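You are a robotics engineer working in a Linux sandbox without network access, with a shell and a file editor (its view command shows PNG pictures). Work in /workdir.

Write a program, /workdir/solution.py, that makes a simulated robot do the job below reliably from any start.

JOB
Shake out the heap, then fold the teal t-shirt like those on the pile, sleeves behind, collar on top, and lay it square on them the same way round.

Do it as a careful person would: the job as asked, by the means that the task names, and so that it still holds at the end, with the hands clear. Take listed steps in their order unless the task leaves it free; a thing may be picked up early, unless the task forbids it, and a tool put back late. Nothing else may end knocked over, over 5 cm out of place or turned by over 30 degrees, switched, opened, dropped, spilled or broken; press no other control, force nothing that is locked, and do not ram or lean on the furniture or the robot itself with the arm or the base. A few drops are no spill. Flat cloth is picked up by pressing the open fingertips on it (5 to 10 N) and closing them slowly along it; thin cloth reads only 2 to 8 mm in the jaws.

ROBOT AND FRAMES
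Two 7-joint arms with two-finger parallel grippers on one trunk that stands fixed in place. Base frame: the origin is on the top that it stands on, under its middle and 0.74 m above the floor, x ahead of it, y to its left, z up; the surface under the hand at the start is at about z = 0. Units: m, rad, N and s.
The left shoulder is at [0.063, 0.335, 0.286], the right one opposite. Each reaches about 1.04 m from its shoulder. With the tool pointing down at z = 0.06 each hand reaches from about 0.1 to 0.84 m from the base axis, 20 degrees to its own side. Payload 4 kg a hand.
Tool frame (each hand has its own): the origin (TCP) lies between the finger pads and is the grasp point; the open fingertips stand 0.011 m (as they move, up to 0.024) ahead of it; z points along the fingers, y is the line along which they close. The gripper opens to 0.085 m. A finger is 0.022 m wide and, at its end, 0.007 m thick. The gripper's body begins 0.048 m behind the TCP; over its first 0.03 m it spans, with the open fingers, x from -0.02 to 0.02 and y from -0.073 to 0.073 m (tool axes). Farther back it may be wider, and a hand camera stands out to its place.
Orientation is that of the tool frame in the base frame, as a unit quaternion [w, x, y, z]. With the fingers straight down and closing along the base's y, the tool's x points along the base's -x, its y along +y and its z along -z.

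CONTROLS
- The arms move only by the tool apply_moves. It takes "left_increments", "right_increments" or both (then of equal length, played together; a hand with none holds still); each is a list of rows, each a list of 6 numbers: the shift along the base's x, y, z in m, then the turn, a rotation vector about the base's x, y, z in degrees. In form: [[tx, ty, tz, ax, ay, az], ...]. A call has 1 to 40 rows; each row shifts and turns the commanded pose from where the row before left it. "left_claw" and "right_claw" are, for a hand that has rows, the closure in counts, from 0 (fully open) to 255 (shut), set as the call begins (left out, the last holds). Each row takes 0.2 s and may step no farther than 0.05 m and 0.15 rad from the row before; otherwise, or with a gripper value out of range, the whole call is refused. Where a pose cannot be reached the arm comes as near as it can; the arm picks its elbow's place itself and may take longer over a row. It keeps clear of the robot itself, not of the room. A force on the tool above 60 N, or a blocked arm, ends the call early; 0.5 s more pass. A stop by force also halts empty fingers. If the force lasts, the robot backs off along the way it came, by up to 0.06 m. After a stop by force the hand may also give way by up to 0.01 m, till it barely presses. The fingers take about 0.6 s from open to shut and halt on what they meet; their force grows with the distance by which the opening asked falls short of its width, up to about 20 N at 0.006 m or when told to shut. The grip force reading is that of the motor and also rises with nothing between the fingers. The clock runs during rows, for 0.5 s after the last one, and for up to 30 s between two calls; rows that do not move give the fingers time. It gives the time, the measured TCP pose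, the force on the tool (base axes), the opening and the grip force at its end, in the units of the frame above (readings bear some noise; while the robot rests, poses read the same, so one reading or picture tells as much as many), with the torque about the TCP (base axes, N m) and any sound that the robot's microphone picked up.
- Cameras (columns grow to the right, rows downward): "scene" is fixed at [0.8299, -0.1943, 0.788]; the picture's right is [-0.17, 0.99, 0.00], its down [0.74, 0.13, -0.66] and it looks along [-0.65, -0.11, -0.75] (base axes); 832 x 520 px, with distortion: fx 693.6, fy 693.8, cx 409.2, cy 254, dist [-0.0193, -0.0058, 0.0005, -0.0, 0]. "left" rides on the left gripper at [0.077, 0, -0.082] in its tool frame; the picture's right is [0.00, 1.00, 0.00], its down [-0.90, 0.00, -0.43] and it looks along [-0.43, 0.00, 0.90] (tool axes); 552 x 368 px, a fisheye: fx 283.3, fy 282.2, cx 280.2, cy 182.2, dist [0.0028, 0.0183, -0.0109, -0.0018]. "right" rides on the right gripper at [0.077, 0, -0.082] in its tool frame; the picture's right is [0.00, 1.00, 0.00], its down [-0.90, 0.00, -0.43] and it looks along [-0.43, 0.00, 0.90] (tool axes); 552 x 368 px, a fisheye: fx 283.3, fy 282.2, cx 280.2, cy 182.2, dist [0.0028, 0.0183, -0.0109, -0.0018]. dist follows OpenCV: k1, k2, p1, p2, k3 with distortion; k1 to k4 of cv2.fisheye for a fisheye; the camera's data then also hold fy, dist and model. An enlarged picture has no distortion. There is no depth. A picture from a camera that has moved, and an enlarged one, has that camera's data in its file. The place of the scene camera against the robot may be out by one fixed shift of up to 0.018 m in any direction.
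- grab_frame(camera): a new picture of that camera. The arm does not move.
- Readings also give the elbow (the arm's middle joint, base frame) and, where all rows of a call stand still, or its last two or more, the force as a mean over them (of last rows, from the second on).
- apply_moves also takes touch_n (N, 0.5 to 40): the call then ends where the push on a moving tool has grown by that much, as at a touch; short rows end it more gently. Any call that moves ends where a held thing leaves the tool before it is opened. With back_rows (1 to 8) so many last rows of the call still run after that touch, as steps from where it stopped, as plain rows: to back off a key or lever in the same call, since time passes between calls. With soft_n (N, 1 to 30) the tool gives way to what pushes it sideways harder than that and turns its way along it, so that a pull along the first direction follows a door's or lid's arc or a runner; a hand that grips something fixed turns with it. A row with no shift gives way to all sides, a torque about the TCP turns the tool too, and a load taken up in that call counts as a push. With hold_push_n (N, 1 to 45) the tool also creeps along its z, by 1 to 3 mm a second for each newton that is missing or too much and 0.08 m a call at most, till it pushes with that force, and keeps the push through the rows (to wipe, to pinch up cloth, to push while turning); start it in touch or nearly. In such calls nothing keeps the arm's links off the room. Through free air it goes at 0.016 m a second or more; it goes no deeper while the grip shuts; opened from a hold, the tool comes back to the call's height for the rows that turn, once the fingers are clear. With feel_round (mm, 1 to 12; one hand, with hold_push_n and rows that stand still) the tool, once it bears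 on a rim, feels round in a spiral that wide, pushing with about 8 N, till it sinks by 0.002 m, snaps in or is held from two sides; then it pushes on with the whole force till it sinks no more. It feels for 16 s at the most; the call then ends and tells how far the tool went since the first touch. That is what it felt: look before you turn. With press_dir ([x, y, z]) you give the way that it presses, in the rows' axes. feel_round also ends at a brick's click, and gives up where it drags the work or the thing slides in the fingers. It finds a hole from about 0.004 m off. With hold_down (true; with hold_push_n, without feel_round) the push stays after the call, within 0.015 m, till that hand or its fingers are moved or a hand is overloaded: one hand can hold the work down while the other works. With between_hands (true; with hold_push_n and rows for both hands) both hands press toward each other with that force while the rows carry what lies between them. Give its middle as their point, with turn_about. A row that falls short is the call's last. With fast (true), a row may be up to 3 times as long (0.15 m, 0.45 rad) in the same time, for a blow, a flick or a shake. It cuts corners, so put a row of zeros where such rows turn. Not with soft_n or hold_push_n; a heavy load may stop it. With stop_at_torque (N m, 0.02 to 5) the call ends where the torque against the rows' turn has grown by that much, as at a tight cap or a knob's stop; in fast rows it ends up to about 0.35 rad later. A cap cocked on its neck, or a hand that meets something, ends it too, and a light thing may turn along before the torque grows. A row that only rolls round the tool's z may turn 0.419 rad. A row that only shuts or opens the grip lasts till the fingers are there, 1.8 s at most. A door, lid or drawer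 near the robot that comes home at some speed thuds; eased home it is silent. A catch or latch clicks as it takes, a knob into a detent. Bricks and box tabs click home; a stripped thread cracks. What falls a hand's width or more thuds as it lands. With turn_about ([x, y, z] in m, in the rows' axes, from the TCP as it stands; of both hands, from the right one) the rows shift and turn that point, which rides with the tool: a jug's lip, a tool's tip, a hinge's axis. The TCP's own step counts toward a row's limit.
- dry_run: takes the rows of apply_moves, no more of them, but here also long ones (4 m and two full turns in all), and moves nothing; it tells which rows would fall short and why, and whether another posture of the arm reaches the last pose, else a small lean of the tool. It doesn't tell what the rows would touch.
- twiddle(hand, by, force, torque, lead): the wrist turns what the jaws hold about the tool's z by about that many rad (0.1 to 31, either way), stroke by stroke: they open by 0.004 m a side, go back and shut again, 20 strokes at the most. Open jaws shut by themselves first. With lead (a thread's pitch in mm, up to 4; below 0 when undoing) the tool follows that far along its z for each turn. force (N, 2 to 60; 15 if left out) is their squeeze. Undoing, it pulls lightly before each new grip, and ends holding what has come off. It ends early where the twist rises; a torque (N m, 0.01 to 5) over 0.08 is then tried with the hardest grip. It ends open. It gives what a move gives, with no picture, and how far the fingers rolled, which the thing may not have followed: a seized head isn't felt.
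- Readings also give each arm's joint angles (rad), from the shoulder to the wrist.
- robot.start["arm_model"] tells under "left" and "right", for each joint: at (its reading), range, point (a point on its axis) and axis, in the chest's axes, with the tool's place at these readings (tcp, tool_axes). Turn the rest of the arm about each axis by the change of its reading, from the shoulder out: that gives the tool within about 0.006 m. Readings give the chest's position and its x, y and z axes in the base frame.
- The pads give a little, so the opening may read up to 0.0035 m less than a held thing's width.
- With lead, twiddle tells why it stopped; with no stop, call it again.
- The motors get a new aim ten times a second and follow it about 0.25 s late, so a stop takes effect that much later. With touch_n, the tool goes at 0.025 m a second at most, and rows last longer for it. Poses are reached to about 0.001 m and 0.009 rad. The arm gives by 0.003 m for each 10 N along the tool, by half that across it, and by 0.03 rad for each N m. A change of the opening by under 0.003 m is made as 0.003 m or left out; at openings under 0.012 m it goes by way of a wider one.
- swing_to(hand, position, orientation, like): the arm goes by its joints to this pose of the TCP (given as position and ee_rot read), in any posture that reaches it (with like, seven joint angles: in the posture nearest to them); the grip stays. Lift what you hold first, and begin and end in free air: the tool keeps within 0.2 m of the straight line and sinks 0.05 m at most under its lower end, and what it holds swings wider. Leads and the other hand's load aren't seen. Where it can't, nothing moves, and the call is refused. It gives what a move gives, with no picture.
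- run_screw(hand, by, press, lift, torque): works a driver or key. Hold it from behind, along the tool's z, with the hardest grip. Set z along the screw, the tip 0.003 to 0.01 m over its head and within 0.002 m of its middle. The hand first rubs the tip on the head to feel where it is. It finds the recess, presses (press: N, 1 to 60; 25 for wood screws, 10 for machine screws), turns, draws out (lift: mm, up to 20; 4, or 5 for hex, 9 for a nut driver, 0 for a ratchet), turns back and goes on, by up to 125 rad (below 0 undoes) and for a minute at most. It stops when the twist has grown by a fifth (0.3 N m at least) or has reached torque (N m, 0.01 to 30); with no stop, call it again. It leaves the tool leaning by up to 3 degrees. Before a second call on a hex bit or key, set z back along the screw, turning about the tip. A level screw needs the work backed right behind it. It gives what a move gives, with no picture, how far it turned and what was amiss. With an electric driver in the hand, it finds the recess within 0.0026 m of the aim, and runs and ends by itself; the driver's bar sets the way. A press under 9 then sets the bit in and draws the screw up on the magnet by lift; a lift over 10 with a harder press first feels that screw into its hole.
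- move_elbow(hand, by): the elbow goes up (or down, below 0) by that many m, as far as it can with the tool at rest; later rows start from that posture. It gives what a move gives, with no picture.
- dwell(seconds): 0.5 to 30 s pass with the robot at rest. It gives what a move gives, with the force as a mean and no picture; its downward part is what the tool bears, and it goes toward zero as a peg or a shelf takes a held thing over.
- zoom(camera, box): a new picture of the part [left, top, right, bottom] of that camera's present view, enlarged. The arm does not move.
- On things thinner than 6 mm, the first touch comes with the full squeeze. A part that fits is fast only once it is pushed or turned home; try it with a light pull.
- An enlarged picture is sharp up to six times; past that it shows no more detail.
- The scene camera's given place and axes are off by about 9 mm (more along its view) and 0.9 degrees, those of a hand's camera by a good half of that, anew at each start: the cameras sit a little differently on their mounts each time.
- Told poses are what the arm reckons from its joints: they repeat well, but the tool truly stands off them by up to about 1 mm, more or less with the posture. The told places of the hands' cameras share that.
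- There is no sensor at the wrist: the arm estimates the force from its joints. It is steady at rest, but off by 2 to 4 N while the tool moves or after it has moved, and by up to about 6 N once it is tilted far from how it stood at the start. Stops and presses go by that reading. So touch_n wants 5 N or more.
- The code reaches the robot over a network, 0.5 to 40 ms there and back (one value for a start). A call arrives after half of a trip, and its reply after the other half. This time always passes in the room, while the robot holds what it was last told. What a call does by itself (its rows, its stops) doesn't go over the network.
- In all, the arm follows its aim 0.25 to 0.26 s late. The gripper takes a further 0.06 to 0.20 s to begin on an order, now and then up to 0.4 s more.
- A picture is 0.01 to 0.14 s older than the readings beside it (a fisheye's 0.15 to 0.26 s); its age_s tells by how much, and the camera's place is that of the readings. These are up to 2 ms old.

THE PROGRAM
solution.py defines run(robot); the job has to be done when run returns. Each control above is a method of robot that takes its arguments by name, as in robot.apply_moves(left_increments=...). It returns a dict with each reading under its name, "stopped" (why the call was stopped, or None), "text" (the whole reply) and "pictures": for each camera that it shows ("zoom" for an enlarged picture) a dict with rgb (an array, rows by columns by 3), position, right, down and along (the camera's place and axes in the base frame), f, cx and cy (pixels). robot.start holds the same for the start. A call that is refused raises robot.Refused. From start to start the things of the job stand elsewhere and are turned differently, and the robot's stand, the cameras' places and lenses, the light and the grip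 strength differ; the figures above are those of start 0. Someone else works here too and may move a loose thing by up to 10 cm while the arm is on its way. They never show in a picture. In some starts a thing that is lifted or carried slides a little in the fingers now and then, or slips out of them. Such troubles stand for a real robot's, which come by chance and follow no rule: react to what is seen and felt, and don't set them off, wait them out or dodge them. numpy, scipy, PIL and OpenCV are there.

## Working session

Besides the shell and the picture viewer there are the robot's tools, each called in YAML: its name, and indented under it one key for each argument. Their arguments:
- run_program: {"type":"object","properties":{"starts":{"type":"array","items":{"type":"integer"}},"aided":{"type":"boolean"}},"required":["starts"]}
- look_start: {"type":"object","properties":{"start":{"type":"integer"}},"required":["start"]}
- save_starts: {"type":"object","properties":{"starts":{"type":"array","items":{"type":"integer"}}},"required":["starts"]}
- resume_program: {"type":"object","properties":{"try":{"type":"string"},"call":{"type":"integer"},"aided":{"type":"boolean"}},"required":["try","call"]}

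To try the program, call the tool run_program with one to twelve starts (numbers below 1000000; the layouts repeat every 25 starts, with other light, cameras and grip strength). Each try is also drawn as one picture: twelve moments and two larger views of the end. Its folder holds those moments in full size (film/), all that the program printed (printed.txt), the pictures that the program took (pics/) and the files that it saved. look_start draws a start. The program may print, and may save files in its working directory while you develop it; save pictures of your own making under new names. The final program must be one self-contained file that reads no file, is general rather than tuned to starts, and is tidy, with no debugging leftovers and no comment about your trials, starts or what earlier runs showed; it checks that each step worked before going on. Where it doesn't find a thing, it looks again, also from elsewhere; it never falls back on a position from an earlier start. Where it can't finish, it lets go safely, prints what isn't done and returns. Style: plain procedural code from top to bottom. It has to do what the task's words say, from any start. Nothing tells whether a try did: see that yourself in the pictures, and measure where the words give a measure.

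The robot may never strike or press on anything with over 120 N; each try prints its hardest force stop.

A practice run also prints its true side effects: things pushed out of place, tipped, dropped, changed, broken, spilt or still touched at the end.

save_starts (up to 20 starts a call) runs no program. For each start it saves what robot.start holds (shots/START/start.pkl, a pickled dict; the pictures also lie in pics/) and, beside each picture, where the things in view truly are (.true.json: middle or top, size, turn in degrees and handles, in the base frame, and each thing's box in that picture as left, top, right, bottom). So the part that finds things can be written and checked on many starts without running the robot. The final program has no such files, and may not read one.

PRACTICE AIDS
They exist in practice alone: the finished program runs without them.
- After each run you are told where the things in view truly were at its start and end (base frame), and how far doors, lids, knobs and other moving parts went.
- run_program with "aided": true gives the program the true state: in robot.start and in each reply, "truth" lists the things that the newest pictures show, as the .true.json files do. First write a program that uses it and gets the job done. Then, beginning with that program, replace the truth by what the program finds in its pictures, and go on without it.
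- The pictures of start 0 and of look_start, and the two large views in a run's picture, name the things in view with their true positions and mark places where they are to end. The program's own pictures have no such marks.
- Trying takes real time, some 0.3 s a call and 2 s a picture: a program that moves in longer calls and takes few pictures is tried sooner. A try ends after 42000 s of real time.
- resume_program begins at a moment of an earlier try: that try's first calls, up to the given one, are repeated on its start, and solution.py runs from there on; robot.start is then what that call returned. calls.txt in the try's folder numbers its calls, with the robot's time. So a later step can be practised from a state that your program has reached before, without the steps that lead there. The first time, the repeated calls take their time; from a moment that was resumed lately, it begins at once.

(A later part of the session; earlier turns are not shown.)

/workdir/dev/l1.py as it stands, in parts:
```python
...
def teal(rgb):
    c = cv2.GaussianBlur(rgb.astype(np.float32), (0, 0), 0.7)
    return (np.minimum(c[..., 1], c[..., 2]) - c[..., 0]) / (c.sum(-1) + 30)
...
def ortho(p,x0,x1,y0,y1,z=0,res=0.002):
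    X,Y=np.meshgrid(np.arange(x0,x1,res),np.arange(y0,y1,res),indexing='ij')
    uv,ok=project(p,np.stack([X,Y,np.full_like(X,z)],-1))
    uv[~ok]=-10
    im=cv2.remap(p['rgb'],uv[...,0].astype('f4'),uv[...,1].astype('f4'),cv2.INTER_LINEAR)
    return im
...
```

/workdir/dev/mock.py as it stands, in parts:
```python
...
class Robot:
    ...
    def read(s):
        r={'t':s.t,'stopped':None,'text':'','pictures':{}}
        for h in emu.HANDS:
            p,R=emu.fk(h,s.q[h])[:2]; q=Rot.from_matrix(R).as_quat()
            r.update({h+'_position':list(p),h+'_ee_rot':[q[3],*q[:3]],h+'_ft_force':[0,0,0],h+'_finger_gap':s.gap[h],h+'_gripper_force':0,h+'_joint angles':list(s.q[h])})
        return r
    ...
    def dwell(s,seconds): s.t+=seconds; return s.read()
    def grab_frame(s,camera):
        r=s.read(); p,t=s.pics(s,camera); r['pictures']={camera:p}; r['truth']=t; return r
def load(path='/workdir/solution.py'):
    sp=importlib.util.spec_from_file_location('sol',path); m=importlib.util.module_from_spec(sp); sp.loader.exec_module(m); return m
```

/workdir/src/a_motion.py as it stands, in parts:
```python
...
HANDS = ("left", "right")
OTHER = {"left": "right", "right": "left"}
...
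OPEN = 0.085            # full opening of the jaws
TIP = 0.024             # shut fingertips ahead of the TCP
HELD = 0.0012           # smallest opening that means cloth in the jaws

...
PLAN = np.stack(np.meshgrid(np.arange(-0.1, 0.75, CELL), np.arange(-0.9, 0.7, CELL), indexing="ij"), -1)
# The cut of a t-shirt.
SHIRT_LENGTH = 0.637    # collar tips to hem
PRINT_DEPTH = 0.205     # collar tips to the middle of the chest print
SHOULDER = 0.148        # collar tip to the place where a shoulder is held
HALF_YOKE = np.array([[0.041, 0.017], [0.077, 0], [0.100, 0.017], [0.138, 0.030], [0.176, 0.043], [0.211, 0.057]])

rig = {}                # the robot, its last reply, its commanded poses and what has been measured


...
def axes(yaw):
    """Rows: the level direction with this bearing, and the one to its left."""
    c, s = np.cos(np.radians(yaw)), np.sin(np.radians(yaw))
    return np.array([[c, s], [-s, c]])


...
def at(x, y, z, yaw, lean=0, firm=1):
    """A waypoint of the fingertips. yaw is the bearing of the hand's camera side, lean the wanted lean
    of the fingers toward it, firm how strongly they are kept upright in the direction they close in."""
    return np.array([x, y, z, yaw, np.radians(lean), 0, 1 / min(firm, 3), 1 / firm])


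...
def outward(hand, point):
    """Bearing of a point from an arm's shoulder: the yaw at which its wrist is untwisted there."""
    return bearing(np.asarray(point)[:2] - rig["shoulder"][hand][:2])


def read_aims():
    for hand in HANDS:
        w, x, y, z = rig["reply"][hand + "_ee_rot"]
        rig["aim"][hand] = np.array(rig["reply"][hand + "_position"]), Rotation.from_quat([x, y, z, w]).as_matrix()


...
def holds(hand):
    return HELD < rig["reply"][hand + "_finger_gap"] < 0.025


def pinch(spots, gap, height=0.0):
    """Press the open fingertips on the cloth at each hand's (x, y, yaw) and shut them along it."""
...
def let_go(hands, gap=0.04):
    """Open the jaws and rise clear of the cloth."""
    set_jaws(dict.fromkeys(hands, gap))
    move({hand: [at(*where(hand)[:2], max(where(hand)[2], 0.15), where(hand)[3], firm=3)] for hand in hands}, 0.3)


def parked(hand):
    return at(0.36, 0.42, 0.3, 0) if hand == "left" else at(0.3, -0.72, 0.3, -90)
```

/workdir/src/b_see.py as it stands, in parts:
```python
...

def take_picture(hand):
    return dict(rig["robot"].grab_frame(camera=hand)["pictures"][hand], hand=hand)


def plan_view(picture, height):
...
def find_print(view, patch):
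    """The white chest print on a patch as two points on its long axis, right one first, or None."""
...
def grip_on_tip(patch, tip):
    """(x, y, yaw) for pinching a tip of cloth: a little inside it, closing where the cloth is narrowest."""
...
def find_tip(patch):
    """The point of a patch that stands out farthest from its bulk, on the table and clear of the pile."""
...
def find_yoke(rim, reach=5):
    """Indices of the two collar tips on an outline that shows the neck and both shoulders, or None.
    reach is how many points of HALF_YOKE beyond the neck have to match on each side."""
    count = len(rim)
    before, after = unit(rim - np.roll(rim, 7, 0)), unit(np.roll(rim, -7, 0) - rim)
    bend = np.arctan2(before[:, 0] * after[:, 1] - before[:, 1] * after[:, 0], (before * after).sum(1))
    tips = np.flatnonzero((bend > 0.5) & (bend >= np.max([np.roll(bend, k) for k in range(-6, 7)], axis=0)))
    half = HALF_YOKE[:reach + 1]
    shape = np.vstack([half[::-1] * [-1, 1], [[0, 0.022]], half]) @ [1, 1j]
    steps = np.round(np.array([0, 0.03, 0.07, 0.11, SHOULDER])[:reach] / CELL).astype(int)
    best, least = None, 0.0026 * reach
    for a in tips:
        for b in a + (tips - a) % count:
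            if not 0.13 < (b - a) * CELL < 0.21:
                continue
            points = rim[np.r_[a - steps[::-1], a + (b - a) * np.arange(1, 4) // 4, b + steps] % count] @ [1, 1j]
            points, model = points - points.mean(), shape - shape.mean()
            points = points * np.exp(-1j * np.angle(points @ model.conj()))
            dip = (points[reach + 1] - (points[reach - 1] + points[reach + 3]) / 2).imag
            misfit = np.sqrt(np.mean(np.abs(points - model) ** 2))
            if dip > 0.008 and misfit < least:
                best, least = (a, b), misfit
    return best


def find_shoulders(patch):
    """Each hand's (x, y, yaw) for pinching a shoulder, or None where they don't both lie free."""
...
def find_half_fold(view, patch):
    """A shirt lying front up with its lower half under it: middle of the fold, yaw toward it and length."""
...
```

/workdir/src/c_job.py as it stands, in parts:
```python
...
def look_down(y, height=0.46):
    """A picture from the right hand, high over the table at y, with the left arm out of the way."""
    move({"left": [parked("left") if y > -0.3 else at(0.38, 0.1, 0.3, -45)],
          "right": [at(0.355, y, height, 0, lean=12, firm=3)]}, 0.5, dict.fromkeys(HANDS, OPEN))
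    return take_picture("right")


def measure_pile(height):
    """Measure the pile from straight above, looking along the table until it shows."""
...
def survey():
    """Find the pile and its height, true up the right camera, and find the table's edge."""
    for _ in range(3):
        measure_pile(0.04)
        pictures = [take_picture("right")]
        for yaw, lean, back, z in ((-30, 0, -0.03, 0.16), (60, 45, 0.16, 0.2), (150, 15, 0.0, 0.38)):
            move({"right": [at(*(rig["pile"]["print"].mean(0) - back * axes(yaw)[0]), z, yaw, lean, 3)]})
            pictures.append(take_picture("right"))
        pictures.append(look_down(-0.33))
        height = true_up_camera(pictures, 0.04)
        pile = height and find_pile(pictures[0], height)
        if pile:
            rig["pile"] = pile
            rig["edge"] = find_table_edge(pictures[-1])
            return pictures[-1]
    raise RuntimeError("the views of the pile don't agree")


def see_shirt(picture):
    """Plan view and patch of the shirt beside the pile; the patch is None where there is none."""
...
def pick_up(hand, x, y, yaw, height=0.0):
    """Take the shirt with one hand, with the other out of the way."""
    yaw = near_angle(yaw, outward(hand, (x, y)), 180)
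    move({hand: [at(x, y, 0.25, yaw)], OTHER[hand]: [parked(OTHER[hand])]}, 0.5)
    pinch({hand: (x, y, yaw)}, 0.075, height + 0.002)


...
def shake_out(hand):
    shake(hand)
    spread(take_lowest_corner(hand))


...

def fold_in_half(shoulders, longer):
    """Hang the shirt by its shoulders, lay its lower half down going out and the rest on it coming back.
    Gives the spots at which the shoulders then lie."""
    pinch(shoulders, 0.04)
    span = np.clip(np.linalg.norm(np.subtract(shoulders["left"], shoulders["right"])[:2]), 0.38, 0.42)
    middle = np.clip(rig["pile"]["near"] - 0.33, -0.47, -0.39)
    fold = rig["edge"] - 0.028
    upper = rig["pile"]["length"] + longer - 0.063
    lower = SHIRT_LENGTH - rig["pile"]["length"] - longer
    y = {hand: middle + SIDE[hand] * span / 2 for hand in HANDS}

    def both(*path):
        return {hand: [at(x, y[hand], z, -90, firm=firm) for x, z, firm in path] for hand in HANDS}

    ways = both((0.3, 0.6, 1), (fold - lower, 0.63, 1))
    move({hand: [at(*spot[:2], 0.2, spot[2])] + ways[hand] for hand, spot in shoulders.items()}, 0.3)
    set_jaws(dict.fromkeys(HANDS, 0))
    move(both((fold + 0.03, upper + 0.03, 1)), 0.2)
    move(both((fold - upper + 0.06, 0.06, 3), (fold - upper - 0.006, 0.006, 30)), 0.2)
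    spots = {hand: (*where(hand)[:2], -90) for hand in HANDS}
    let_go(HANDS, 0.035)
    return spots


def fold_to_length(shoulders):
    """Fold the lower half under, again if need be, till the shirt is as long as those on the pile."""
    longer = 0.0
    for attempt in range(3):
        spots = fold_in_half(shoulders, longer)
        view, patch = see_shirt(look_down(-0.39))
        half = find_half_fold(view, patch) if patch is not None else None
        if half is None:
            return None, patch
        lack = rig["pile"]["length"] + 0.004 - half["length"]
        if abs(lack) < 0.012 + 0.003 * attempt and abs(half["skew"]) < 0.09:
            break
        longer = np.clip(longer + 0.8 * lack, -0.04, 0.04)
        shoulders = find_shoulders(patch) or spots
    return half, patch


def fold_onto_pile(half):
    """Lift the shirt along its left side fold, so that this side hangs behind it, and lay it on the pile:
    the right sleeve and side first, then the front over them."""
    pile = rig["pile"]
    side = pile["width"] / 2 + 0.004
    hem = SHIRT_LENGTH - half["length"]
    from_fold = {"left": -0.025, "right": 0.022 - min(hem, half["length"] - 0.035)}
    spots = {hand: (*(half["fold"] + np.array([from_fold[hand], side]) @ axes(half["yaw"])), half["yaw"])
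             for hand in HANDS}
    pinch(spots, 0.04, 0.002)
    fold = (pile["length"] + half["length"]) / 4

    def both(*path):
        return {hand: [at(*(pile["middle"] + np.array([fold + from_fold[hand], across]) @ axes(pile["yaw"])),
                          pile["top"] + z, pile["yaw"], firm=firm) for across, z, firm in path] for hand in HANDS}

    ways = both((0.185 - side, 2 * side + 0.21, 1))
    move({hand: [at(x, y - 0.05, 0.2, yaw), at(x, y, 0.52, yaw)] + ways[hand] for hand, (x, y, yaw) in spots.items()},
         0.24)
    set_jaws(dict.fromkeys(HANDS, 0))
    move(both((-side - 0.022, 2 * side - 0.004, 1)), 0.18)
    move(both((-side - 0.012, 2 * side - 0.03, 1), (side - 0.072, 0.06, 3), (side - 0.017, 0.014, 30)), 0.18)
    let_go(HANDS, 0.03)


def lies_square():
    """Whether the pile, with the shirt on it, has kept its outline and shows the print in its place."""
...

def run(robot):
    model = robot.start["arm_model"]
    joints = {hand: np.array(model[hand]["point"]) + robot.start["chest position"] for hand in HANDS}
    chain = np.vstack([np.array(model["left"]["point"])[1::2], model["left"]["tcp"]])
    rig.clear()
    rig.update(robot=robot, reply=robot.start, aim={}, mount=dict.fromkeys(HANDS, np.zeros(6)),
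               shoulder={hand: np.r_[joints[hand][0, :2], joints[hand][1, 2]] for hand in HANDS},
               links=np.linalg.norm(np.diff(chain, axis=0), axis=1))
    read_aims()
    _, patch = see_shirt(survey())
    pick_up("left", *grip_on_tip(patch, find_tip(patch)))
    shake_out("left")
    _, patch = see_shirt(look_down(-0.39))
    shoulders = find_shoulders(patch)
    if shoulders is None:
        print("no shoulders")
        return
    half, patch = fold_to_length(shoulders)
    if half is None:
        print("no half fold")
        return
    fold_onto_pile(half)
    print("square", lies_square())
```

View /workdir/pics/m.png

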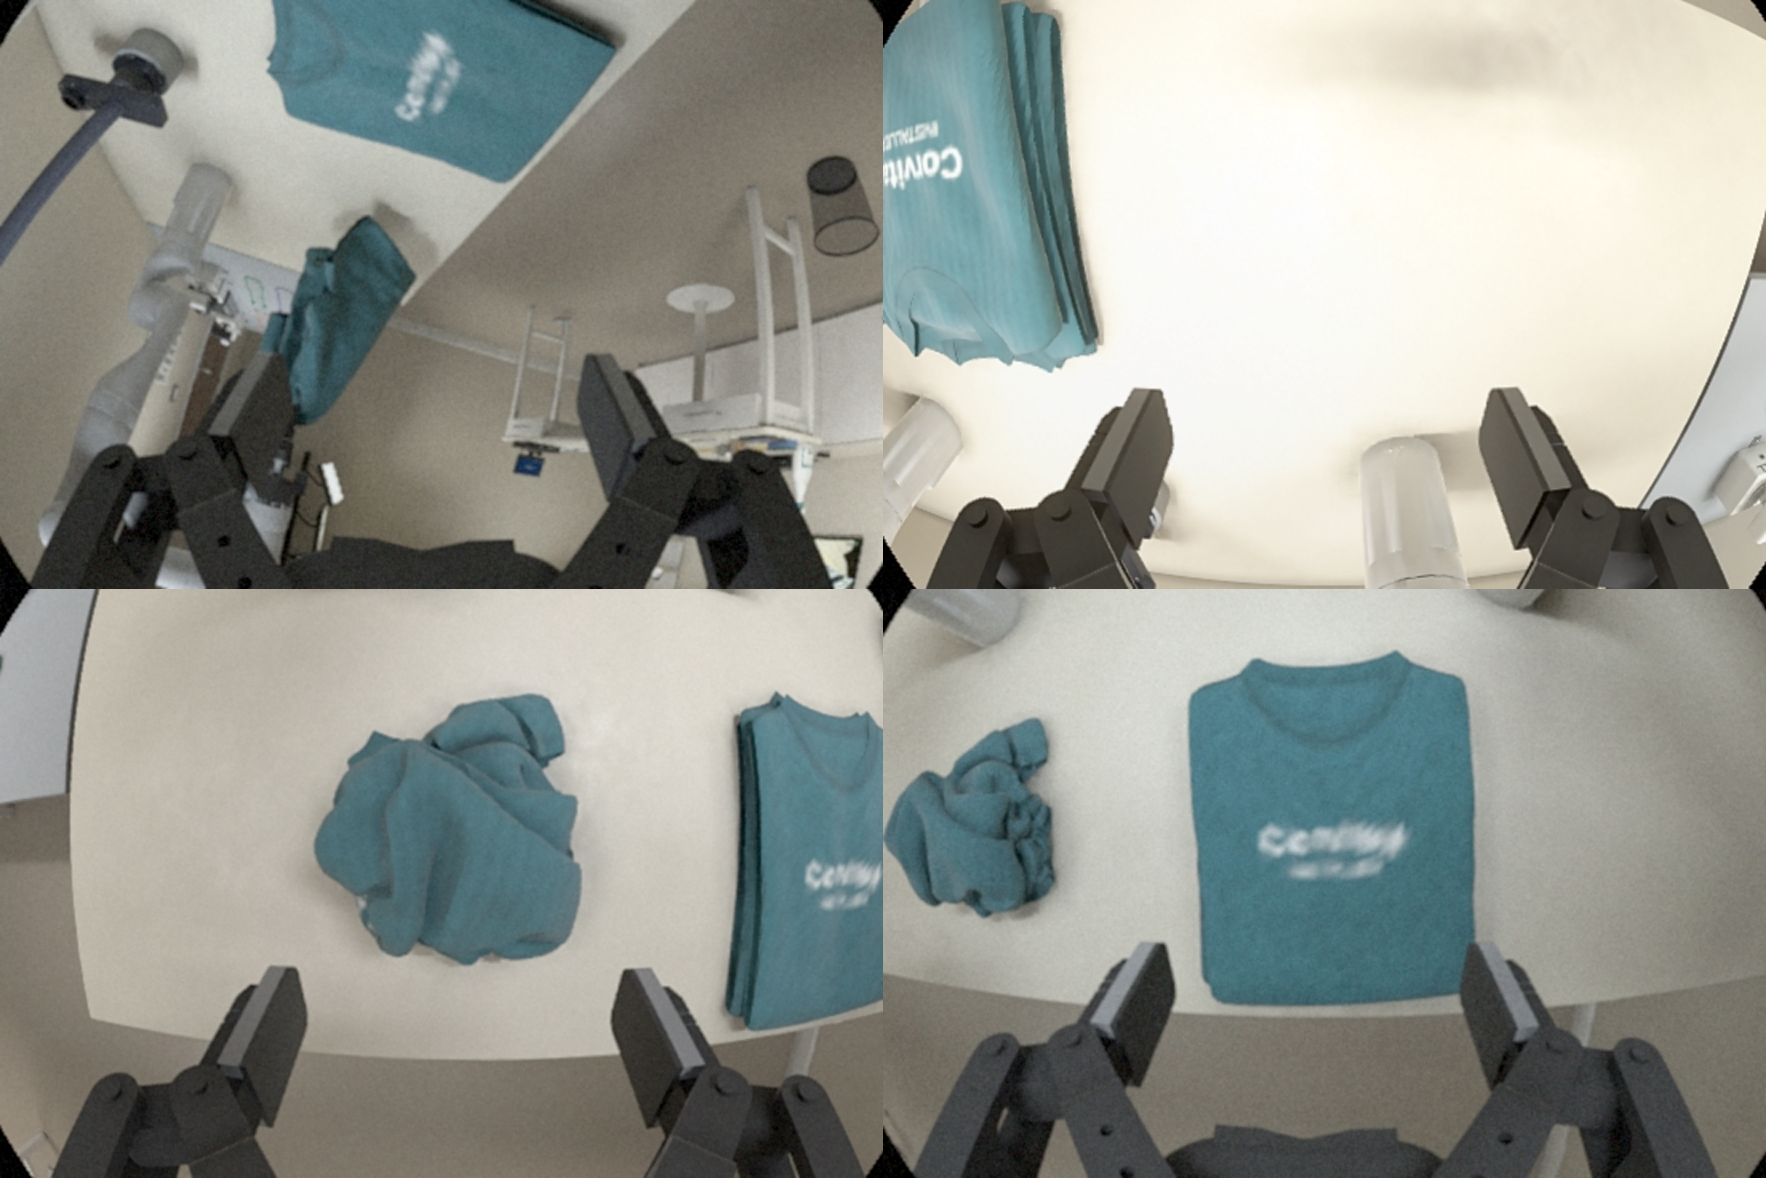

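```bash
cd /workdir/src; python3 - <<'EOF'
import re
a=open('a_motion.py').read()
a=a.replace("[[0.041, 0.017], [0.077, 0], [0.100, 0.017], [0.138, 0.030], [0.176, 0.043], [0.211, 0.057]]","[[0.04, 0.014], [0.076, 0], [0.1, 0.017], [0.136, 0.032], [0.174, 0.047], [0.208, 0.062]]")
a=a.replace("SHIRT_LENGTH = 0.637 ","SHIRT_LENGTH = 0.630 ").replace("PRINT_DEPTH = 0.205","PRINT_DEPTH = 0.200")
a=a.replace("\nrig = {} ","EASE = 0.01             # a fresh, round fold comes out this much larger than a pressed one\nSIDE_GAP = 0.04         # opening with which the side fold is pinched\n\nrig = {} ")
open('a_motion.py','w').write(a)
b=open('b_see.py').read().replace("[[0, 0.022]]","[[0, 0.019]]"); open('b_see.py','w').write(b)
c=open('c_job.py').read()
c=c[:c.index("def fold_to_length")]+c[c.index("def fold_onto_pile"):c.index("def run(robot)")]
c=c.replace('side = pile["width"] / 2 + 0.004','side = (pile["width"] + EASE) / 2').replace("pinch(spots, 0.04, 0.002)","pinch(spots, SIDE_GAP, 0.002)")
c=c.replace('''def fold_in_half(shoulders, longer):''','''def fold_in_half(shoulders, length):''').replace('rig["pile"]["length"] + longer - 0.063','length - 0.059').replace('SHIRT_LENGTH - rig["pile"]["length"] - longer','SHIRT_LENGTH - length')
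c+='''def take_off_pile(tries):
    """Pinch the shirt where it lies on the pile, at another place each time."""
    pile = rig["pile"]
    place = np.array([(-0.1, 0.08), (0, 0), (0.09, 0.07), (0, -0.08)][tries % 4])
    pick_up("left", *(pile["middle"] + place @ axes(pile["yaw"])), pile["yaw"], pile["top"])


# ---------------------------------------------------------------- the job

def next_step(job):
    """See how things stand and do the step that follows from it; gives True when the job is done."""
    holding = [hand for hand in HANDS if holds(hand)]
    spots, job["shoulders"] = job["shoulders"], None
    if holding:
        if rig["reply"][OTHER[holding[0]] + "_finger_gap"] < 0.025:
            let_go([OTHER[holding[0]]])
        shake_out(holding[0])
        job["shaken"] = True
        return False

    view, patch = see_shirt(look_down(-0.39 if job["shaken"] else -0.33))
    if patch is None:
        job["searches"] += 1
        take_off_pile(job["searches"] - 1)
        return False

    length = rig["pile"]["length"] + EASE
    half = find_half_fold(view, patch) if job["shaken"] else None
    if half and abs(half["length"] - length) < 0.011 + 0.002 * job["refolds"] and abs(half["skew"]) < 0.09:
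        measure_pile(rig["pile"]["top"])
        fold_onto_pile(half)
        return lies_square()

    back_up = spots and find_print(view, patch) is None
    shoulders = find_shoulders(patch) if job["shaken"] and not back_up else None
    if half and spots:
        job["refolds"] += 1
        job["longer"] = np.clip(job["longer"] + 0.8 * (length - half["length"]), -0.04, 0.04)
        shoulders = spots
    if shoulders:
        job["shoulders"] = fold_in_half(shoulders, length + job["longer"])
        return False

    # A shirt that came down on its face is turned round by taking its left end with the right hand.
    tip = find_tip(patch * (PLAN[..., 1] > spots["left"][1] - 0.1) if back_up else patch)
    if tip is None:
        raise RuntimeError("no part of the shirt lies within reach")
    pick_up("left" if tip[1] > -0.36 and not back_up else "right", *grip_on_tip(patch, tip))
    return False


def stand_clear():
    """Put down on the table whatever is still held, and take both hands up and away."""
    holding = [hand for hand in HANDS if holds(hand)]
    if holding:
        hand = holding[0]
        let_go([OTHER[hand]])
        yaw = outward(hand, (0.36, -0.3))
        move({hand: [at(0.36, -0.25, 0.8, yaw, 60), at(0.36, -0.3, 0.12, yaw)], OTHER[hand]: [parked(OTHER[hand])]}, 0.24)
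    let_go(HANDS, OPEN)
    move({hand: [parked(hand)] for hand in HANDS})


def run(robot):
    model = robot.start["arm_model"]
    joints = {hand: np.array(model[hand]["point"]) + robot.start["chest position"] for hand in HANDS}
    chain = np.vstack([np.array(model["left"]["point"])[1::2], model["left"]["tcp"]])
    rig.clear()
    rig.update(robot=robot, reply=robot.start, aim={}, mount=dict.fromkeys(HANDS, np.zeros(6)),
               shoulder={hand: np.r_[joints[hand][0, :2], joints[hand][1, 2]] for hand in HANDS},
               links=np.linalg.norm(np.diff(chain, axis=0), axis=1))
    read_aims()
    job = {"shaken": False, "shoulders": None, "longer": 0.0, "refolds": 0, "searches": 0}
    done = False
    for _ in range(STEPS):
        try:
            if "edge" not in rig:
                survey()
            done = next_step(job)
        except (RuntimeError, robot.Refused) as trouble:
            print("A step failed:", trouble)
        if done:
            break
    try:
        stand_clear()
    except (RuntimeError, robot.Refused) as trouble:
        print("The hands could not be taken away:", trouble)
    print("The shirt lies folded on the pile." if done else "Not done: the shirt does not lie neatly folded on the pile.")
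'''
c=c.replace("            return pictures[-1]\n","            return\n")
open('c_job.py','w').write(c)
a=open('a_motion.py').read().replace("HELD = 0.0012 ","STEPS = 30              # steps of the job, repeats included, before it is given up\nHELD = 0.0012 "); open('a_motion.py','w').write(a)
EOF
cat > wrap.py <<'EOF'


# ======================= dev wrapper =======================
import os, time, pickle, inspect
np.set_printoptions(precision=3, suppress=True, linewidth=220, legacy="1.25")
_run = run
D = dict(n=0, calls=0, t0=time.time(), limit=1e9)
class Stop(Exception): pass
def log(*a):
    with open("log.txt", "a") as f: print(*a, file=f)
def short(v):
    if isinstance(v, dict): return {k: short(x) for k, x in v.items()} if "rgb" not in v else "pic"
    if isinstance(v, np.ndarray): return np.round(v, 4).tolist() if v.size < 20 else "arr"
    if isinstance(v, (list, tuple)): return [short(x) for x in v]
    if isinstance(v, (float, np.floating)): return round(float(v), 4)
    return v
class Proxy:
    def __init__(s, r):
        s.r = r; s.Refused = r.Refused; s.start = r.start
        if "arm_model" not in s.start:
            z = pickle.load(open("/workdir/shots/0/start.pkl", "rb")); s.start = {**z, **s.start}
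    def __getattr__(s, name):
        def f(**k):
            r = getattr(s.r, name)(**k); D["calls"] += 1
            who = [x.function for x in inspect.stack(0)[1:] if x.function not in ("play", "follow", "move", "f", "g", "take_picture")][:2]
            if name == "grab_frame":
                D["n"] += 1; cam = k["camera"]; tag = f"p{D['n']:03d}_{cam}_{D.pop('tag', None) or who[-1]}"
                pickle.dump((dict(r["pictures"][cam], hand=cam, mount=rig["mount"].get(cam)), r.get("truth")), open(tag + ".pkl", "wb"))
                log("  ", tag, "call", D["calls"], *[(t["own_corners"], t["neck"], t["lies_open"], t["top_z"]) for t in r.get("truth") or [] if "neck" in t])
            else:
                log(f"[{time.time()-D['t0']:.0f}s t={r['t']:.1f} c{D['calls']}] {'<'.join(who)}", *[f"| {h[0]} {np.array(r[h+'_position'])} F{np.round(r[h+'_ft_force']).astype(int)} g{r[h+'_finger_gap']*1000:.1f}/{r[h+'_gripper_force']:.0f} q{np.round(r[h+'_joint angles'],1)}" for h in HANDS])
                if r["stopped"]: log("   !! stopped", r["stopped"])
                for key in r:
                    if "reach" in key or "sound" in key or "slid" in key: log("   !!", key, r[key])
                new = set(r) - D.setdefault("keys", set(r))
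                if new: log("   !! new keys", {x: r[x] for x in new})
                if r["t"] > D["limit"]: raise Stop()
            return r
        return f
def traced(name):
    fn = globals()[name]
    def g(*a, **k):
        r = fn(*a, **k); log("  ->", name, short(r)); return r
    globals()[name] = g
def snap(tag, *cams):
    for c in cams: D["tag"] = tag; rig["robot"].grab_frame(camera=c)
def run(robot):
    D["start"] = int(os.getcwd().split("start")[-1].split("_")[0])
    for n in ("find_pile", "true_up_camera", "find_table_edge", "find_tip", "grip_on_tip", "find_shoulders", "find_half_fold", "take_lowest_corner", "lies_square"):
        if n in globals(): traced(n)
    try:
        experiment(Proxy(robot))
    except Stop:
        print("dev time limit")
    log("mount", rig["mount"]["right"])
EOF
cat > x1.py <<'EOF'
def experiment(robot):
    global SIDE_GAP, move, stand_clear
    D["limit"] = 175
    k = D["start"] // 25 % 4
    if k == 1: SIDE_GAP = 0.03
    _move = move
    def move(ways, speed=0.45, gaps=None):
        _move(ways, speed, gaps)
        who = inspect.stack(0)[1].function
        if who in ("fold_in_half", "fold_onto_pile"): snap(who, "right")
        if who == "spread": snap(who, "scene")
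    def stand_clear():
        p = rig["pile"]; m = p["middle"]
        _move({"right": [at(m[0], m[1] - 0.3, 0.08, 90, 70)]}); snap("side", "right")
        if k >= 2:
            _move({"right": [at(m[0], m[1] - 0.2, 0.16, 90)]}, gaps={"right": 0.085})
            for a in (-0.06, 0.09):
                q = m + np.array([a, -0.115]) @ axes(p["yaw"])
                _move({"right": [at(*q, 0.11, 90, firm=30), at(*q, p["top"] + 0.01, 90, firm=30)]}, 0.24)
                _move({"right": [at(*q, p["top"] - 0.006, 90, firm=30)]}, 0.05)
                _move({"right": [at(*q, 0.11, 90, firm=30)]}, 0.24)
            _move({"right": [at(m[0], m[1] - 0.2, 0.16, 90), at(m[0], m[1] - 0.3, 0.08, 90, 70)]}); snap("side2", "right")
    _run(robot)
EOF
cat > build.sh <<'EOF'
#!/bin/bash
cd /workdir/src; cat a_motion.py b_see.py c_job.py > sol.py
if [ -n "$1" ]; then cat sol.py wrap.py $1 > ../solution.py; else cp sol.py ../solution.py; fi
EOF
chmod +x build.sh; ./build.sh x1.py
cat > ../dev/m6.py <<'EOF'
from mock import *
import inspect
from l1 import ortho, teal
st=int(sys.argv[1]); d=f'/tmp/m_start{st}'; os.makedirs(d,exist_ok=True); os.chdir(d); os.system('rm -f *')
m=load()
def tex(f,z):
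    d=pickle.load(open('/workdir/runs/'+f,'rb')); p=d[0] if isinstance(d,tuple) else d
    return ortho(p,-0.1,0.75,-0.9,0.7,z)
pile=tex('004_start0/p001_left_.pkl',0.039); pm=cv2.morphologyEx((teal(pile)>0.05).astype(np.uint8),cv2.MORPH_CLOSE,np.ones((25,25))); pm[:,:420]=0
def table(f):
    t=tex(f,0.004); k=cv2.morphologyEx((teal(t)>0.05).astype(np.uint8),cv2.MORPH_CLOSE,np.ones((3,3))); k[:,415:]=0
    k=cv2.drawContours(k*0,[max(cv2.findContours(k,0,1)[0],key=cv2.contourArea)],0,1,-1)
    o=np.zeros_like(t); o[:]=(200,195,180); o[334:]=(110,100,90); o[k>0]=t[k>0]; return o
TX={'heap':table('004_start0/p005_right_.pkl'),'diag':table('007_start5/p005_right_diag.pkl'),'tip':np.roll(table('007_start5/p001_right_tip.pkl'),-40,1),'z':np.roll(table('009_start5/p006_right_z.pkl'),15,0)}
TX['z'][334:]=(110,100,90); TX['z'][290:325]=TX['z'][280:315].copy()
rng=np.random.default_rng(st); mount=np.r_[rng.normal(0,0.003,3),rng.normal(0,0.006,3)]; print('true mount',mount.round(4))
state=['heap']
def pics(s,cam):
    if cam=='scene': return s.start['pictures']['scene'],None
    p=dict(s.start['pictures'][cam]); t,R=s.cmd[cam]; a=np.radians(25.5)
    F=np.array([[0,1,0],[-np.cos(a),0,-np.sin(a)],[-np.sin(a),0,np.cos(a)]])@R.T
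    p.update(position=t+R@[0.077,0,-0.082],right=F[0],down=F[1],along=F[2])
    u,v=np.meshgrid((np.arange(552)-p['cx'])/p['f'],(np.arange(368)-p['cy'])/p['fy']); r=np.hypot(u,v)+1e-9
    th=np.linspace(0,1.3,200); th=np.interp(r,th*np.polyval(np.r_[p['dist'][::-1],1],th**2),th)
    ray=np.stack([u/r*np.sin(th),v/r*np.sin(th),np.cos(th)],-1)@Rot.from_rotvec(mount[3:]).as_matrix().T@F; o=p['position']+mount[:3]@F
    def hit(T,z):
        k=(z-o[2])/np.minimum(ray[...,2],-1e-3); q=o+ray*k[...,None]
        return cv2.remap(T,((q[...,1]+0.9)/0.002).astype('f4'),((q[...,0]+0.1)/0.002).astype('f4'),cv2.INTER_LINEAR,borderValue=(90,90,90) if T.ndim==3 else 0)
    names=[x.function for x in inspect.stack(0)]
    if 'fold_in_half' in names: state[0]='z'
    if 'take_lowest_corner' in names: state[0]='diag'
    im=hit(TX['tip' if 'take_lowest_corner' in names else state[0]],0.002); k=hit(pm,0.039)>0; im[k]=hit(pile,0.039)[k]; p['rgb']=im
    return p,None
r=Robot(st%25,None,pics); m.run(r)
os.system('grep -E "\\->|mount" log.txt | cut -c1-230')
EOF
cd ../dev; time python3 m6.py 50
```

```text
  -> find_pile {'middle': [0.3703, 0.1321], 'yaw': 2.5482, 'length': 0.3376, 'width': 0.2617, 'top': 0.04, 'print': [[0.3866, 0.0941], [0.3854, 0.169]], 'near': -0.006}
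  -> true_up_camera 0.0395
  -> find_pile {'middle': [0.3669, 0.1255], 'yaw': 2.6207, 'length': 0.336, 'width': 0.2609, 'top': 0.0395, 'print': [[0.3835, 0.0878], [0.3822, 0.1625]], 'near': -0.014}
  -> find_table_edge 0.568
  -> find_pile {'middle': [0.3668, 0.1253], 'yaw': 3.1451, 'length': 0.3368, 'width': 0.261, 'top': 0.0395, 'print': [[0.3835, 0.088], [0.382, 0.1627]], 'near': -0.0139}
  -> find_tip [0.23, -0.212]
  -> grip_on_tip [0.2489, -0.2241, 130]
  -> grip_on_tip [0.4749, -0.2639, 100]
  -> take_lowest_corner 0.72
  -> find_pile {'middle': [0.3669, 0.1255], 'yaw': 2.6253, 'length': 0.3359, 'width': 0.2612, 'top': 0.0395, 'print': [[0.3834, 0.0881], [0.382, 0.1627]], 'near': -0.0138}
  -> find_half_fold None
  -> find_shoulders {'left': [0.1917, -0.1255, -23.7757], 'right': [0.4656, -0.4283, -74.6531]}
  -> find_pile {'middle': [0.3669, 0.1254], 'yaw': 2.7386, 'length': 0.3357, 'width': 0.2612, 'top': 0.0395, 'print': [[0.3834, 0.088], [0.382, 0.1627]], 'near': -0.0138}
  -> find_half_fold {'fold': [0.5449, -0.3862], 'yaw': 0.945, 'length': 0.3399, 'skew': -0.0369}
  -> find_pile {'middle': [0.3672, 0.1252], 'yaw': 2.6703, 'length': 0.3364, 'width': 0.2608, 'top': 0.0395, 'print': [[0.3835, 0.0878], [0.3821, 0.1625]], 'near': -0.0139}
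  -> find_pile {'middle': [0.3677, 0.1252], 'yaw': 2.7032, 'length': 0.3291, 'width': 0.2561, 'top': 0.0495, 'print': [[0.3842, 0.0886], [0.3828, 0.1617]], 'near': -0.01}
  -> lies_square True
mount [ 0.002 -0.001  0.002 -0.007  0.01  -0.001]
true mount [ 0.002 -0.001  0.002 -0.008  0.01  -0.001]
  1 t=  2.5 rows 10 gap 0.195 err 0.000 [0.36 0.42 0.32] [0.35 0.1  0.44] [0.5 0.7 0.3 1.8 0.1 1.5 2.3] [0.9 0.5 0.5 1.6 0.3 1.8 2.4] 
  2 t=  3.6 rows  3 gap 0.185 err 0.000 [0.36 0.42 0.32] [0.41 0.12 0.18] [0. 0. 0. 0. 0. 0. 0.] [0.9 0.7 0.2 1.2 0.2 1.6 1.5] 
  3 t=  5.5 rows  7 gap 0.201 err 0.001 [0.36 0.42 0.32] [ 0.3  -0.02  0.22] [0. 0. 0. 0. 0. 0. 0.] [1.  0.7 0.8 2.4 0.6 1.1 1.4] 
  4 t=  7.4 rows  7 gap 0.195 err 0.000 [0.36 0.42 0.32] [0.39 0.13 0.4 ] [0. 0. 0. 0. 0. 0. 0.] [0.7 0.7 0.7 2.3 0.6 1.9 1.6] 
  5 t=  9.7 rows  9 gap 0.204 err 0.000 [0.38 0.1  0.32] [ 0.35 -0.33  0.48] [0.5 0.2 0.3 1.8 0.  1.4 0.3] [0.6 0.6 0.4 1.5 0.2 1.8 1.5] 
  6 t= 10.4 rows  1 gap 0.294 err 0.000 [0.38 0.1  0.32] [ 0.35 -0.33  0.48] [0.5 0.2 0.1 1.6 0.  1.4 0.1] [0.1 0.2 0.1 1.5 0.  1.6 0. ] 
  7 t= 12.1 rows  6 gap 0.093 err 0.000 [ 0.25 -0.22  0.27] [ 0.3  -0.72  0.32] [1.2 0.7 0.2 1.6 0.1 1.5 0.4] [0.7 0.3 0.5 1.6 0.1 1.6 0.4] 
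  8 t= 13.0 rows  2 gap 0.097 err 0.000 [ 0.25 -0.22  0.16] [ 0.3  -0.72  0.32] [1.2 0.8 0.1 1.2 0.1 1.3 0.4] [0. 0. 0. 0. 0. 0. 0.] 
  9 t= 14.1 rows  3 gap 0.099 err 0.000 [ 0.25 -0.22  0.04] [ 0.3  -0.72  0.32] [1.2 0.9 0.1 1.3 0.1 1.1 0.4] [0. 0. 0. 0. 0. 0. 0.] 
 10 t= 15.2 rows  3 gap 0.104 err 0.000 [ 0.25 -0.22  0.01] [ 0.3  -0.72  0.32] [1.2 1.  0.1 1.3 0.1 0.9 0.4] [0. 0. 0. 0. 0. 0. 0.] 
 11 t= 15.9 rows  1 gap 0.106 err 0.000 [ 0.25 -0.22  0.02] [ 0.3  -0.72  0.32] [1.2 0.9 0.1 1.3 0.1 0.9 0.4] [0. 0. 0. 0. 0. 0. 0.] 
 12 t= 19.2 rows 14 gap 0.102 err 0.000 [ 0.37 -0.23  0.88] [ 0.3  -0.72  0.32] [1.2 0.9 0.1 1.3 0.1 1.7 0.4] [1.  0.4 0.4 1.4 0.1 1.4 0.5] 
 13 t= 22.1 rows 12 gap 0.243 err 0.000 [ 0.37 -0.23  0.88] [ 0.3  -0.72  0.32] [1.1 0.3 0.  1.1 0.  0.9 0. ] [0. 0. 0. 0. 0. 0. 0.] 
 14 t= 23.6 rows  5 gap 0.096 err 0.000 [ 0.32 -0.45  0.8 ] [ 0.3  -0.72  0.32] [1.2 0.6 0.  0.5 0.  0.9 0. ] [0. 0. 0. 0. 0. 0. 0.] 
 15 t= 26.3 rows 11 gap 0.096 err 0.000 [ 0.37 -0.05  0.62] [ 0.38 -0.54  0.3 ] [1.3 0.5 0.1 1.2 0.2 1.2 0.3] [1.  0.4 0.1 1.6 0.2 1.5 0.8] 
 16 t= 27.8 rows  5 gap 0.192 err 0.000 [ 0.37 -0.05  0.62] [ 0.47 -0.26  0.16] [0. 0. 0. 0. 0. 0. 0.] [0.7 0.4 0.2 1.8 0.1 1.3 1.6] 
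 17 t= 28.9 rows  3 gap 0.189 err 0.000 [ 0.37 -0.05  0.62] [ 0.47 -0.26  0.04] [0. 0. 0. 0. 0. 0. 0.] [0.1 0.7 0.1 1.9 0.1 0.8 1.6] 
 18 t= 30.0 rows  3 gap 0.182 err 0.000 [ 0.37 -0.05  0.62] [ 0.47 -0.26  0.02] [0. 0. 0. 0. 0. 0. 0.] [0.1 0.7 0.1 2.  0.1 0.5 1.6] 
 19 t= 30.7 rows  1 gap 0.182 err 0.000 [ 0.37 -0.05  0.62] [ 0.47 -0.26  0.02] [0. 0. 0. 0. 0. 0. 0.] [0.1 0.7 0.  1.9 0.  0.5 1.6] 
 20 t= 34.8 rows 18 gap 0.193 err 0.000 [ 0.67 -0.09  0.52] [ 0.67 -0.81  0.52] [1.  0.7 0.2 1.1 0.2 1.8 0.9] [0.8 0.7 0.1 2.  0.1 1.8 1.5] 
 21 t= 39.9 rows 23 gap 0.103 err 0.000 [ 0.17 -0.1   0.04] [ 0.16 -0.72  0.04] [1.3 1.  0.  1.9 0.  1.4 0.9] [1.4 1.  0.1 2.  0.  1.3 0.8] 
 22 t= 40.6 rows  1 gap 0.117 err 0.000 [ 0.17 -0.1   0.04] [ 0.16 -0.72  0.04] [1.3 0.7 0.  1.9 0.  0.6 0.1] [1.3 0.6 0.  2.  0.  0.5 0.2] 
 23 t= 41.7 rows  3 gap 0.110 err 0.000 [ 0.17 -0.1   0.17] [ 0.16 -0.72  0.17] [1.3 0.6 0.  1.8 0.  1.  0.1] [1.3 0.5 0.  2.  0.  0.9 0.2] 
 24 t= 43.4 rows  6 gap 0.144 err 0.000 [0.38 0.1  0.32] [ 0.35 -0.39  0.48] [1.3 0.4 0.2 1.8 0.  1.4 0.2] [1.3 0.3 0.4 1.9 0.1 1.7 0.3] 
 25 t= 45.1 rows  6 gap 0.134 err 0.000 [ 0.19 -0.13  0.15] [ 0.47 -0.43  0.15] [1.3 0.5 0.2 1.7 0.  1.3 0.9] [0.7 0.4 0.5 1.8 0.2 1.6 1.2] 
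 26 t= 46.2 rows  3 gap 0.132 err 0.000 [ 0.19 -0.13  0.04] [ 0.47 -0.43  0.04] [1.3 0.7 0.  1.8 0.  0.8 0.9] [0.4 0.7 0.2 1.9 0.2 0.7 1.2] 
 27 t= 47.1 rows  2 gap 0.131 err 0.000 [ 0.19 -0.13  0.02] [ 0.47 -0.43  0.02] [1.3 0.8 0.  1.8 0.  0.6 0.9] [0.3 0.7 0.1 2.  0.2 0.5 1.2] 
 28 t= 47.8 rows  1 gap 0.132 err 0.000 [ 0.19 -0.13  0.02] [ 0.47 -0.43  0.02] [1.3 0.8 0.  1.8 0.  0.6 0.9] [0.3 0.7 0.1 2.  0.2 0.5 1.2] 
 29 t= 50.9 rows 13 gap 0.123 err 0.000 [ 0.25 -0.17  0.65] [ 0.25 -0.59  0.65] [1.3 0.7 0.1 1.7 0.1 1.8 0.9] [0.7 0.6 0.2 1.9 0.1 1.9 1.2] 
 30 t= 51.6 rows  1 gap 0.153 err 0.000 [ 0.25 -0.17  0.65] [ 0.25 -0.59  0.65] [1.2 0.3 0.1 0.5 0.1 1.7 0.3] [0.8 0.1 0.2 0.9 0.  1.9 0.7] 
 31 t= 54.7 rows 13 gap 0.159 err 0.000 [ 0.57 -0.18  0.34] [ 0.57 -0.59  0.34] [1.2 0.9 0.1 0.6 0.1 1.7 0.8] [0.8 0.6 0.1 1.1 0.1 1.9 1.1] 
 32 t= 57.8 rows 13 gap 0.112 err 0.000 [ 0.25 -0.19  0.03] [ 0.25 -0.59  0.03] [1.2 0.9 0.  1.5 0.1 1.4 0.8] [1.  0.6 0.  2.3 0.1 1.4 1.1] 
 33 t= 58.5 rows  1 gap 0.112 err 0.000 [ 0.25 -0.19  0.03] [ 0.25 -0.59  0.03] [1.2 0.9 0.  1.5 0.  0.8 0.4] [1.  0.6 0.  2.3 0.  0.3 0.6] 
 34 t= 59.6 rows  3 gap 0.105 err 0.000 [ 0.25 -0.19  0.17] [ 0.25 -0.59  0.17] [1.2 0.8 0.  1.4 0.  1.1 0.4] [1.  0.4 0.  2.2 0.  0.8 0.6] 
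 35 t= 61.3 rows  6 gap 0.134 err 0.000 [0.38 0.1  0.32] [ 0.35 -0.39  0.48] [1.2 0.6 0.2 1.6 0.  1.4 0.3] [0.9 0.2 0.2 2.1 0.1 1.7 0.5] 
 36 t= 63.2 rows  7 gap 0.169 err 0.000 [0.36 0.42 0.32] [0.35 0.13 0.44] [0.7 0.2 0.4 1.8 0.  1.4 0.3] [0.9 0.6 0.9 1.5 0.5 1.8 1.2] 
 37 t= 65.5 rows  9 gap 0.066 err 0.000 [ 0.52 -0.25  0.16] [ 0.27 -0.26  0.16] [0.9 1.1 0.3 1.8 0.  1.4 0.9] [0.8 0.5 0.5 2.4 0.4 1.7 1.2] 
 38 t= 66.6 rows  3 gap 0.037 err 0.000 [ 0.51 -0.25  0.04] [ 0.28 -0.26  0.04] [1.  1.3 0.1 0.5 0.1 1.4 1. ] [0.3 0.5 0.  2.5 0.  0.5 0.3] 
 39 t= 67.5 rows  2 gap 0.037 err 0.000 [ 0.51 -0.25  0.02] [ 0.28 -0.26  0.02] [1.  1.3 0.  0.5 0.1 1.3 1. ] [0.3 0.6 0.  2.5 0.  0.2 0.2] 
 40 t= 68.2 rows  1 gap 0.037 err 0.000 [ 0.51 -0.25  0.03] [ 0.28 -0.26  0.03] [1.  1.3 0.  0.5 0.1 1.3 1. ] [0.3 0.5 0.  2.5 0.  0.2 0.2] 
 41 t= 72.9 rows 21 gap 0.043 err 0.000 [0.5  0.18 0.54] [0.26 0.16 0.54] [1.  1.3 0.  0.7 0.1 1.9 1. ] [1.1 0.5 0.5 2.5 0.2 1.9 1.2] 
 42 t= 73.6 rows  1 gap 0.050 err 0.000 [0.5  0.18 0.54] [0.26 0.16 0.54] [0.3 0.3 0.  0.7 0.1 1.9 0.3] [1.1 0.5 0.2 0.5 0.1 1.9 1.2] 
 43 t= 76.1 rows 10 gap 0.055 err 0.000 [ 0.52 -0.02  0.33] [ 0.27 -0.04  0.33] [0.6 0.6 0.  1.  0.1 1.9 0.7] [1.1 0.4 0.2 1.7 0.1 1.8 1.2] 
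 44 t= 79.0 rows 12 gap 0.037 err 0.000 [0.51 0.25 0.08] [0.26 0.24 0.08] [0.6 0.6 0.  1.8 0.  1.5 0.7] [1.2 0.9 0.  1.7 0.  1.2 1.1] 
 45 t= 79.7 rows  1 gap 0.037 err 0.000 [0.51 0.25 0.08] [0.26 0.24 0.08] [0.2 0.6 0.  1.8 0.  0.7 0.2] [1.2 0.9 0.  1.2 0.  1.1 1.1] 
 46 t= 80.6 rows  2 gap 0.036 err 0.000 [0.5  0.25 0.17] [0.26 0.24 0.17] [0.2 0.5 0.  1.8 0.  0.9 0.2] [1.2 0.8 0.  1.1 0.1 1.2 1.1] 
 47 t= 82.1 rows  5 gap 0.029 err 0.000 [0.36 0.42 0.32] [0.35 0.12 0.44] [0.2 0.4 0.1 1.8 0.  1.3 0.3] [1.2 0.7 0.1 1.1 0.1 1.8 1.1] 
 48 t= 84.0 rows  7 gap 0.203 err 0.005 [0.36 0.42 0.32] [ 0.37 -0.19  0.09] [0. 0. 0. 0. 0. 0. 0.] [1.1 0.8 0.8 2.5 1.4 1.5 3. ] <<<<
 49 t= 84.9 rows  2 gap 0.391 err 0.000 [0.36 0.42 0.32] [ 0.37 -0.08  0.18] [0. 0. 0. 0. 0. 0. 0.] [0.7 0.5 0.4 2.3 1.1 1.  2.6] 
 50 t= 86.4 rows  5 gap 0.281 err 0.000 [0.36 0.42 0.32] [0.31 0.01 0.07] [0. 0. 0. 0. 0. 0. 0.] [1.1 0.6 0.4 2.1 0.7 0.8 1.7] 
 51 t= 87.3 rows  2 gap 0.280 err 0.000 [0.36 0.42 0.32] [0.31 0.01 0.06] [0. 0. 0. 0. 0. 0. 0.] [1.1 0.6 0.3 2.  0.3 0.6 1. ] 
 52 t= 88.2 rows  2 gap 0.270 err 0.000 [0.36 0.42 0.32] [0.31 0.01 0.13] [0. 0. 0. 0. 0. 0. 0.] [1.1 0.5 0.3 1.9 0.2 0.8 0.9] 
 53 t= 89.9 rows  6 gap 0.277 err 0.000 [0.36 0.42 0.32] [0.46 0.01 0.07] [0. 0. 0. 0. 0. 0. 0.] [1.1 0.8 0.3 1.8 0.2 1.  1. ] 
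 54 t= 90.8 rows  2 gap 0.304 err 0.000 [0.36 0.42 0.32] [0.46 0.01 0.06] [0. 0. 0. 0. 0. 0. 0.] [0.8 0.8 0.1 1.5 0.1 0.8 1. ] 
 55 t= 91.7 rows  2 gap 0.282 err 0.000 [0.36 0.42 0.32] [0.46 0.01 0.13] [0. 0. 0. 0. 0. 0. 0.] [0.8 0.7 0.1 1.5 0.1 1.  0.9] 
 56 t= 93.2 rows  5 gap 0.303 err 0.000 [0.36 0.42 0.32] [ 0.37 -0.19  0.1 ] [0. 0. 0. 0. 0. 0. 0.] [0.7 0.7 0.3 2.3 1.  0.9 2.7] 
The shirt lies folded on the pile.
real	0m3.985s
user	0m6.542s
sys	0m0.251s
```

```bash
cd /workdir/src; python3 - <<'EOF'
b=open('b_see.py').read()
b=b.replace('''def take_picture(hand):
''','''def take_picture(hand):
    """A picture from a hand's camera, once the arm has come to rest."""
    rig["reply"] = rig["robot"].dwell(seconds=0.5)
''')
open('b_see.py','w').write(b)
x=open('x1.py').read().replace("m[1] - 0.3, 0.08, 90, 70","m[1] - 0.22, 0.07, 90, 40").replace("175","135"); open('x1.py','w').write(x)
EOF
./build.sh x1.py; cd ../dev; python3 m6.py 164 | grep -E "<<<<|shirt|fail"; python3 m6.py 141 | grep -E "<<<<|shirt|fail"
```

```text
The shirt lies folded on the pile.
The shirt lies folded on the pile.
```

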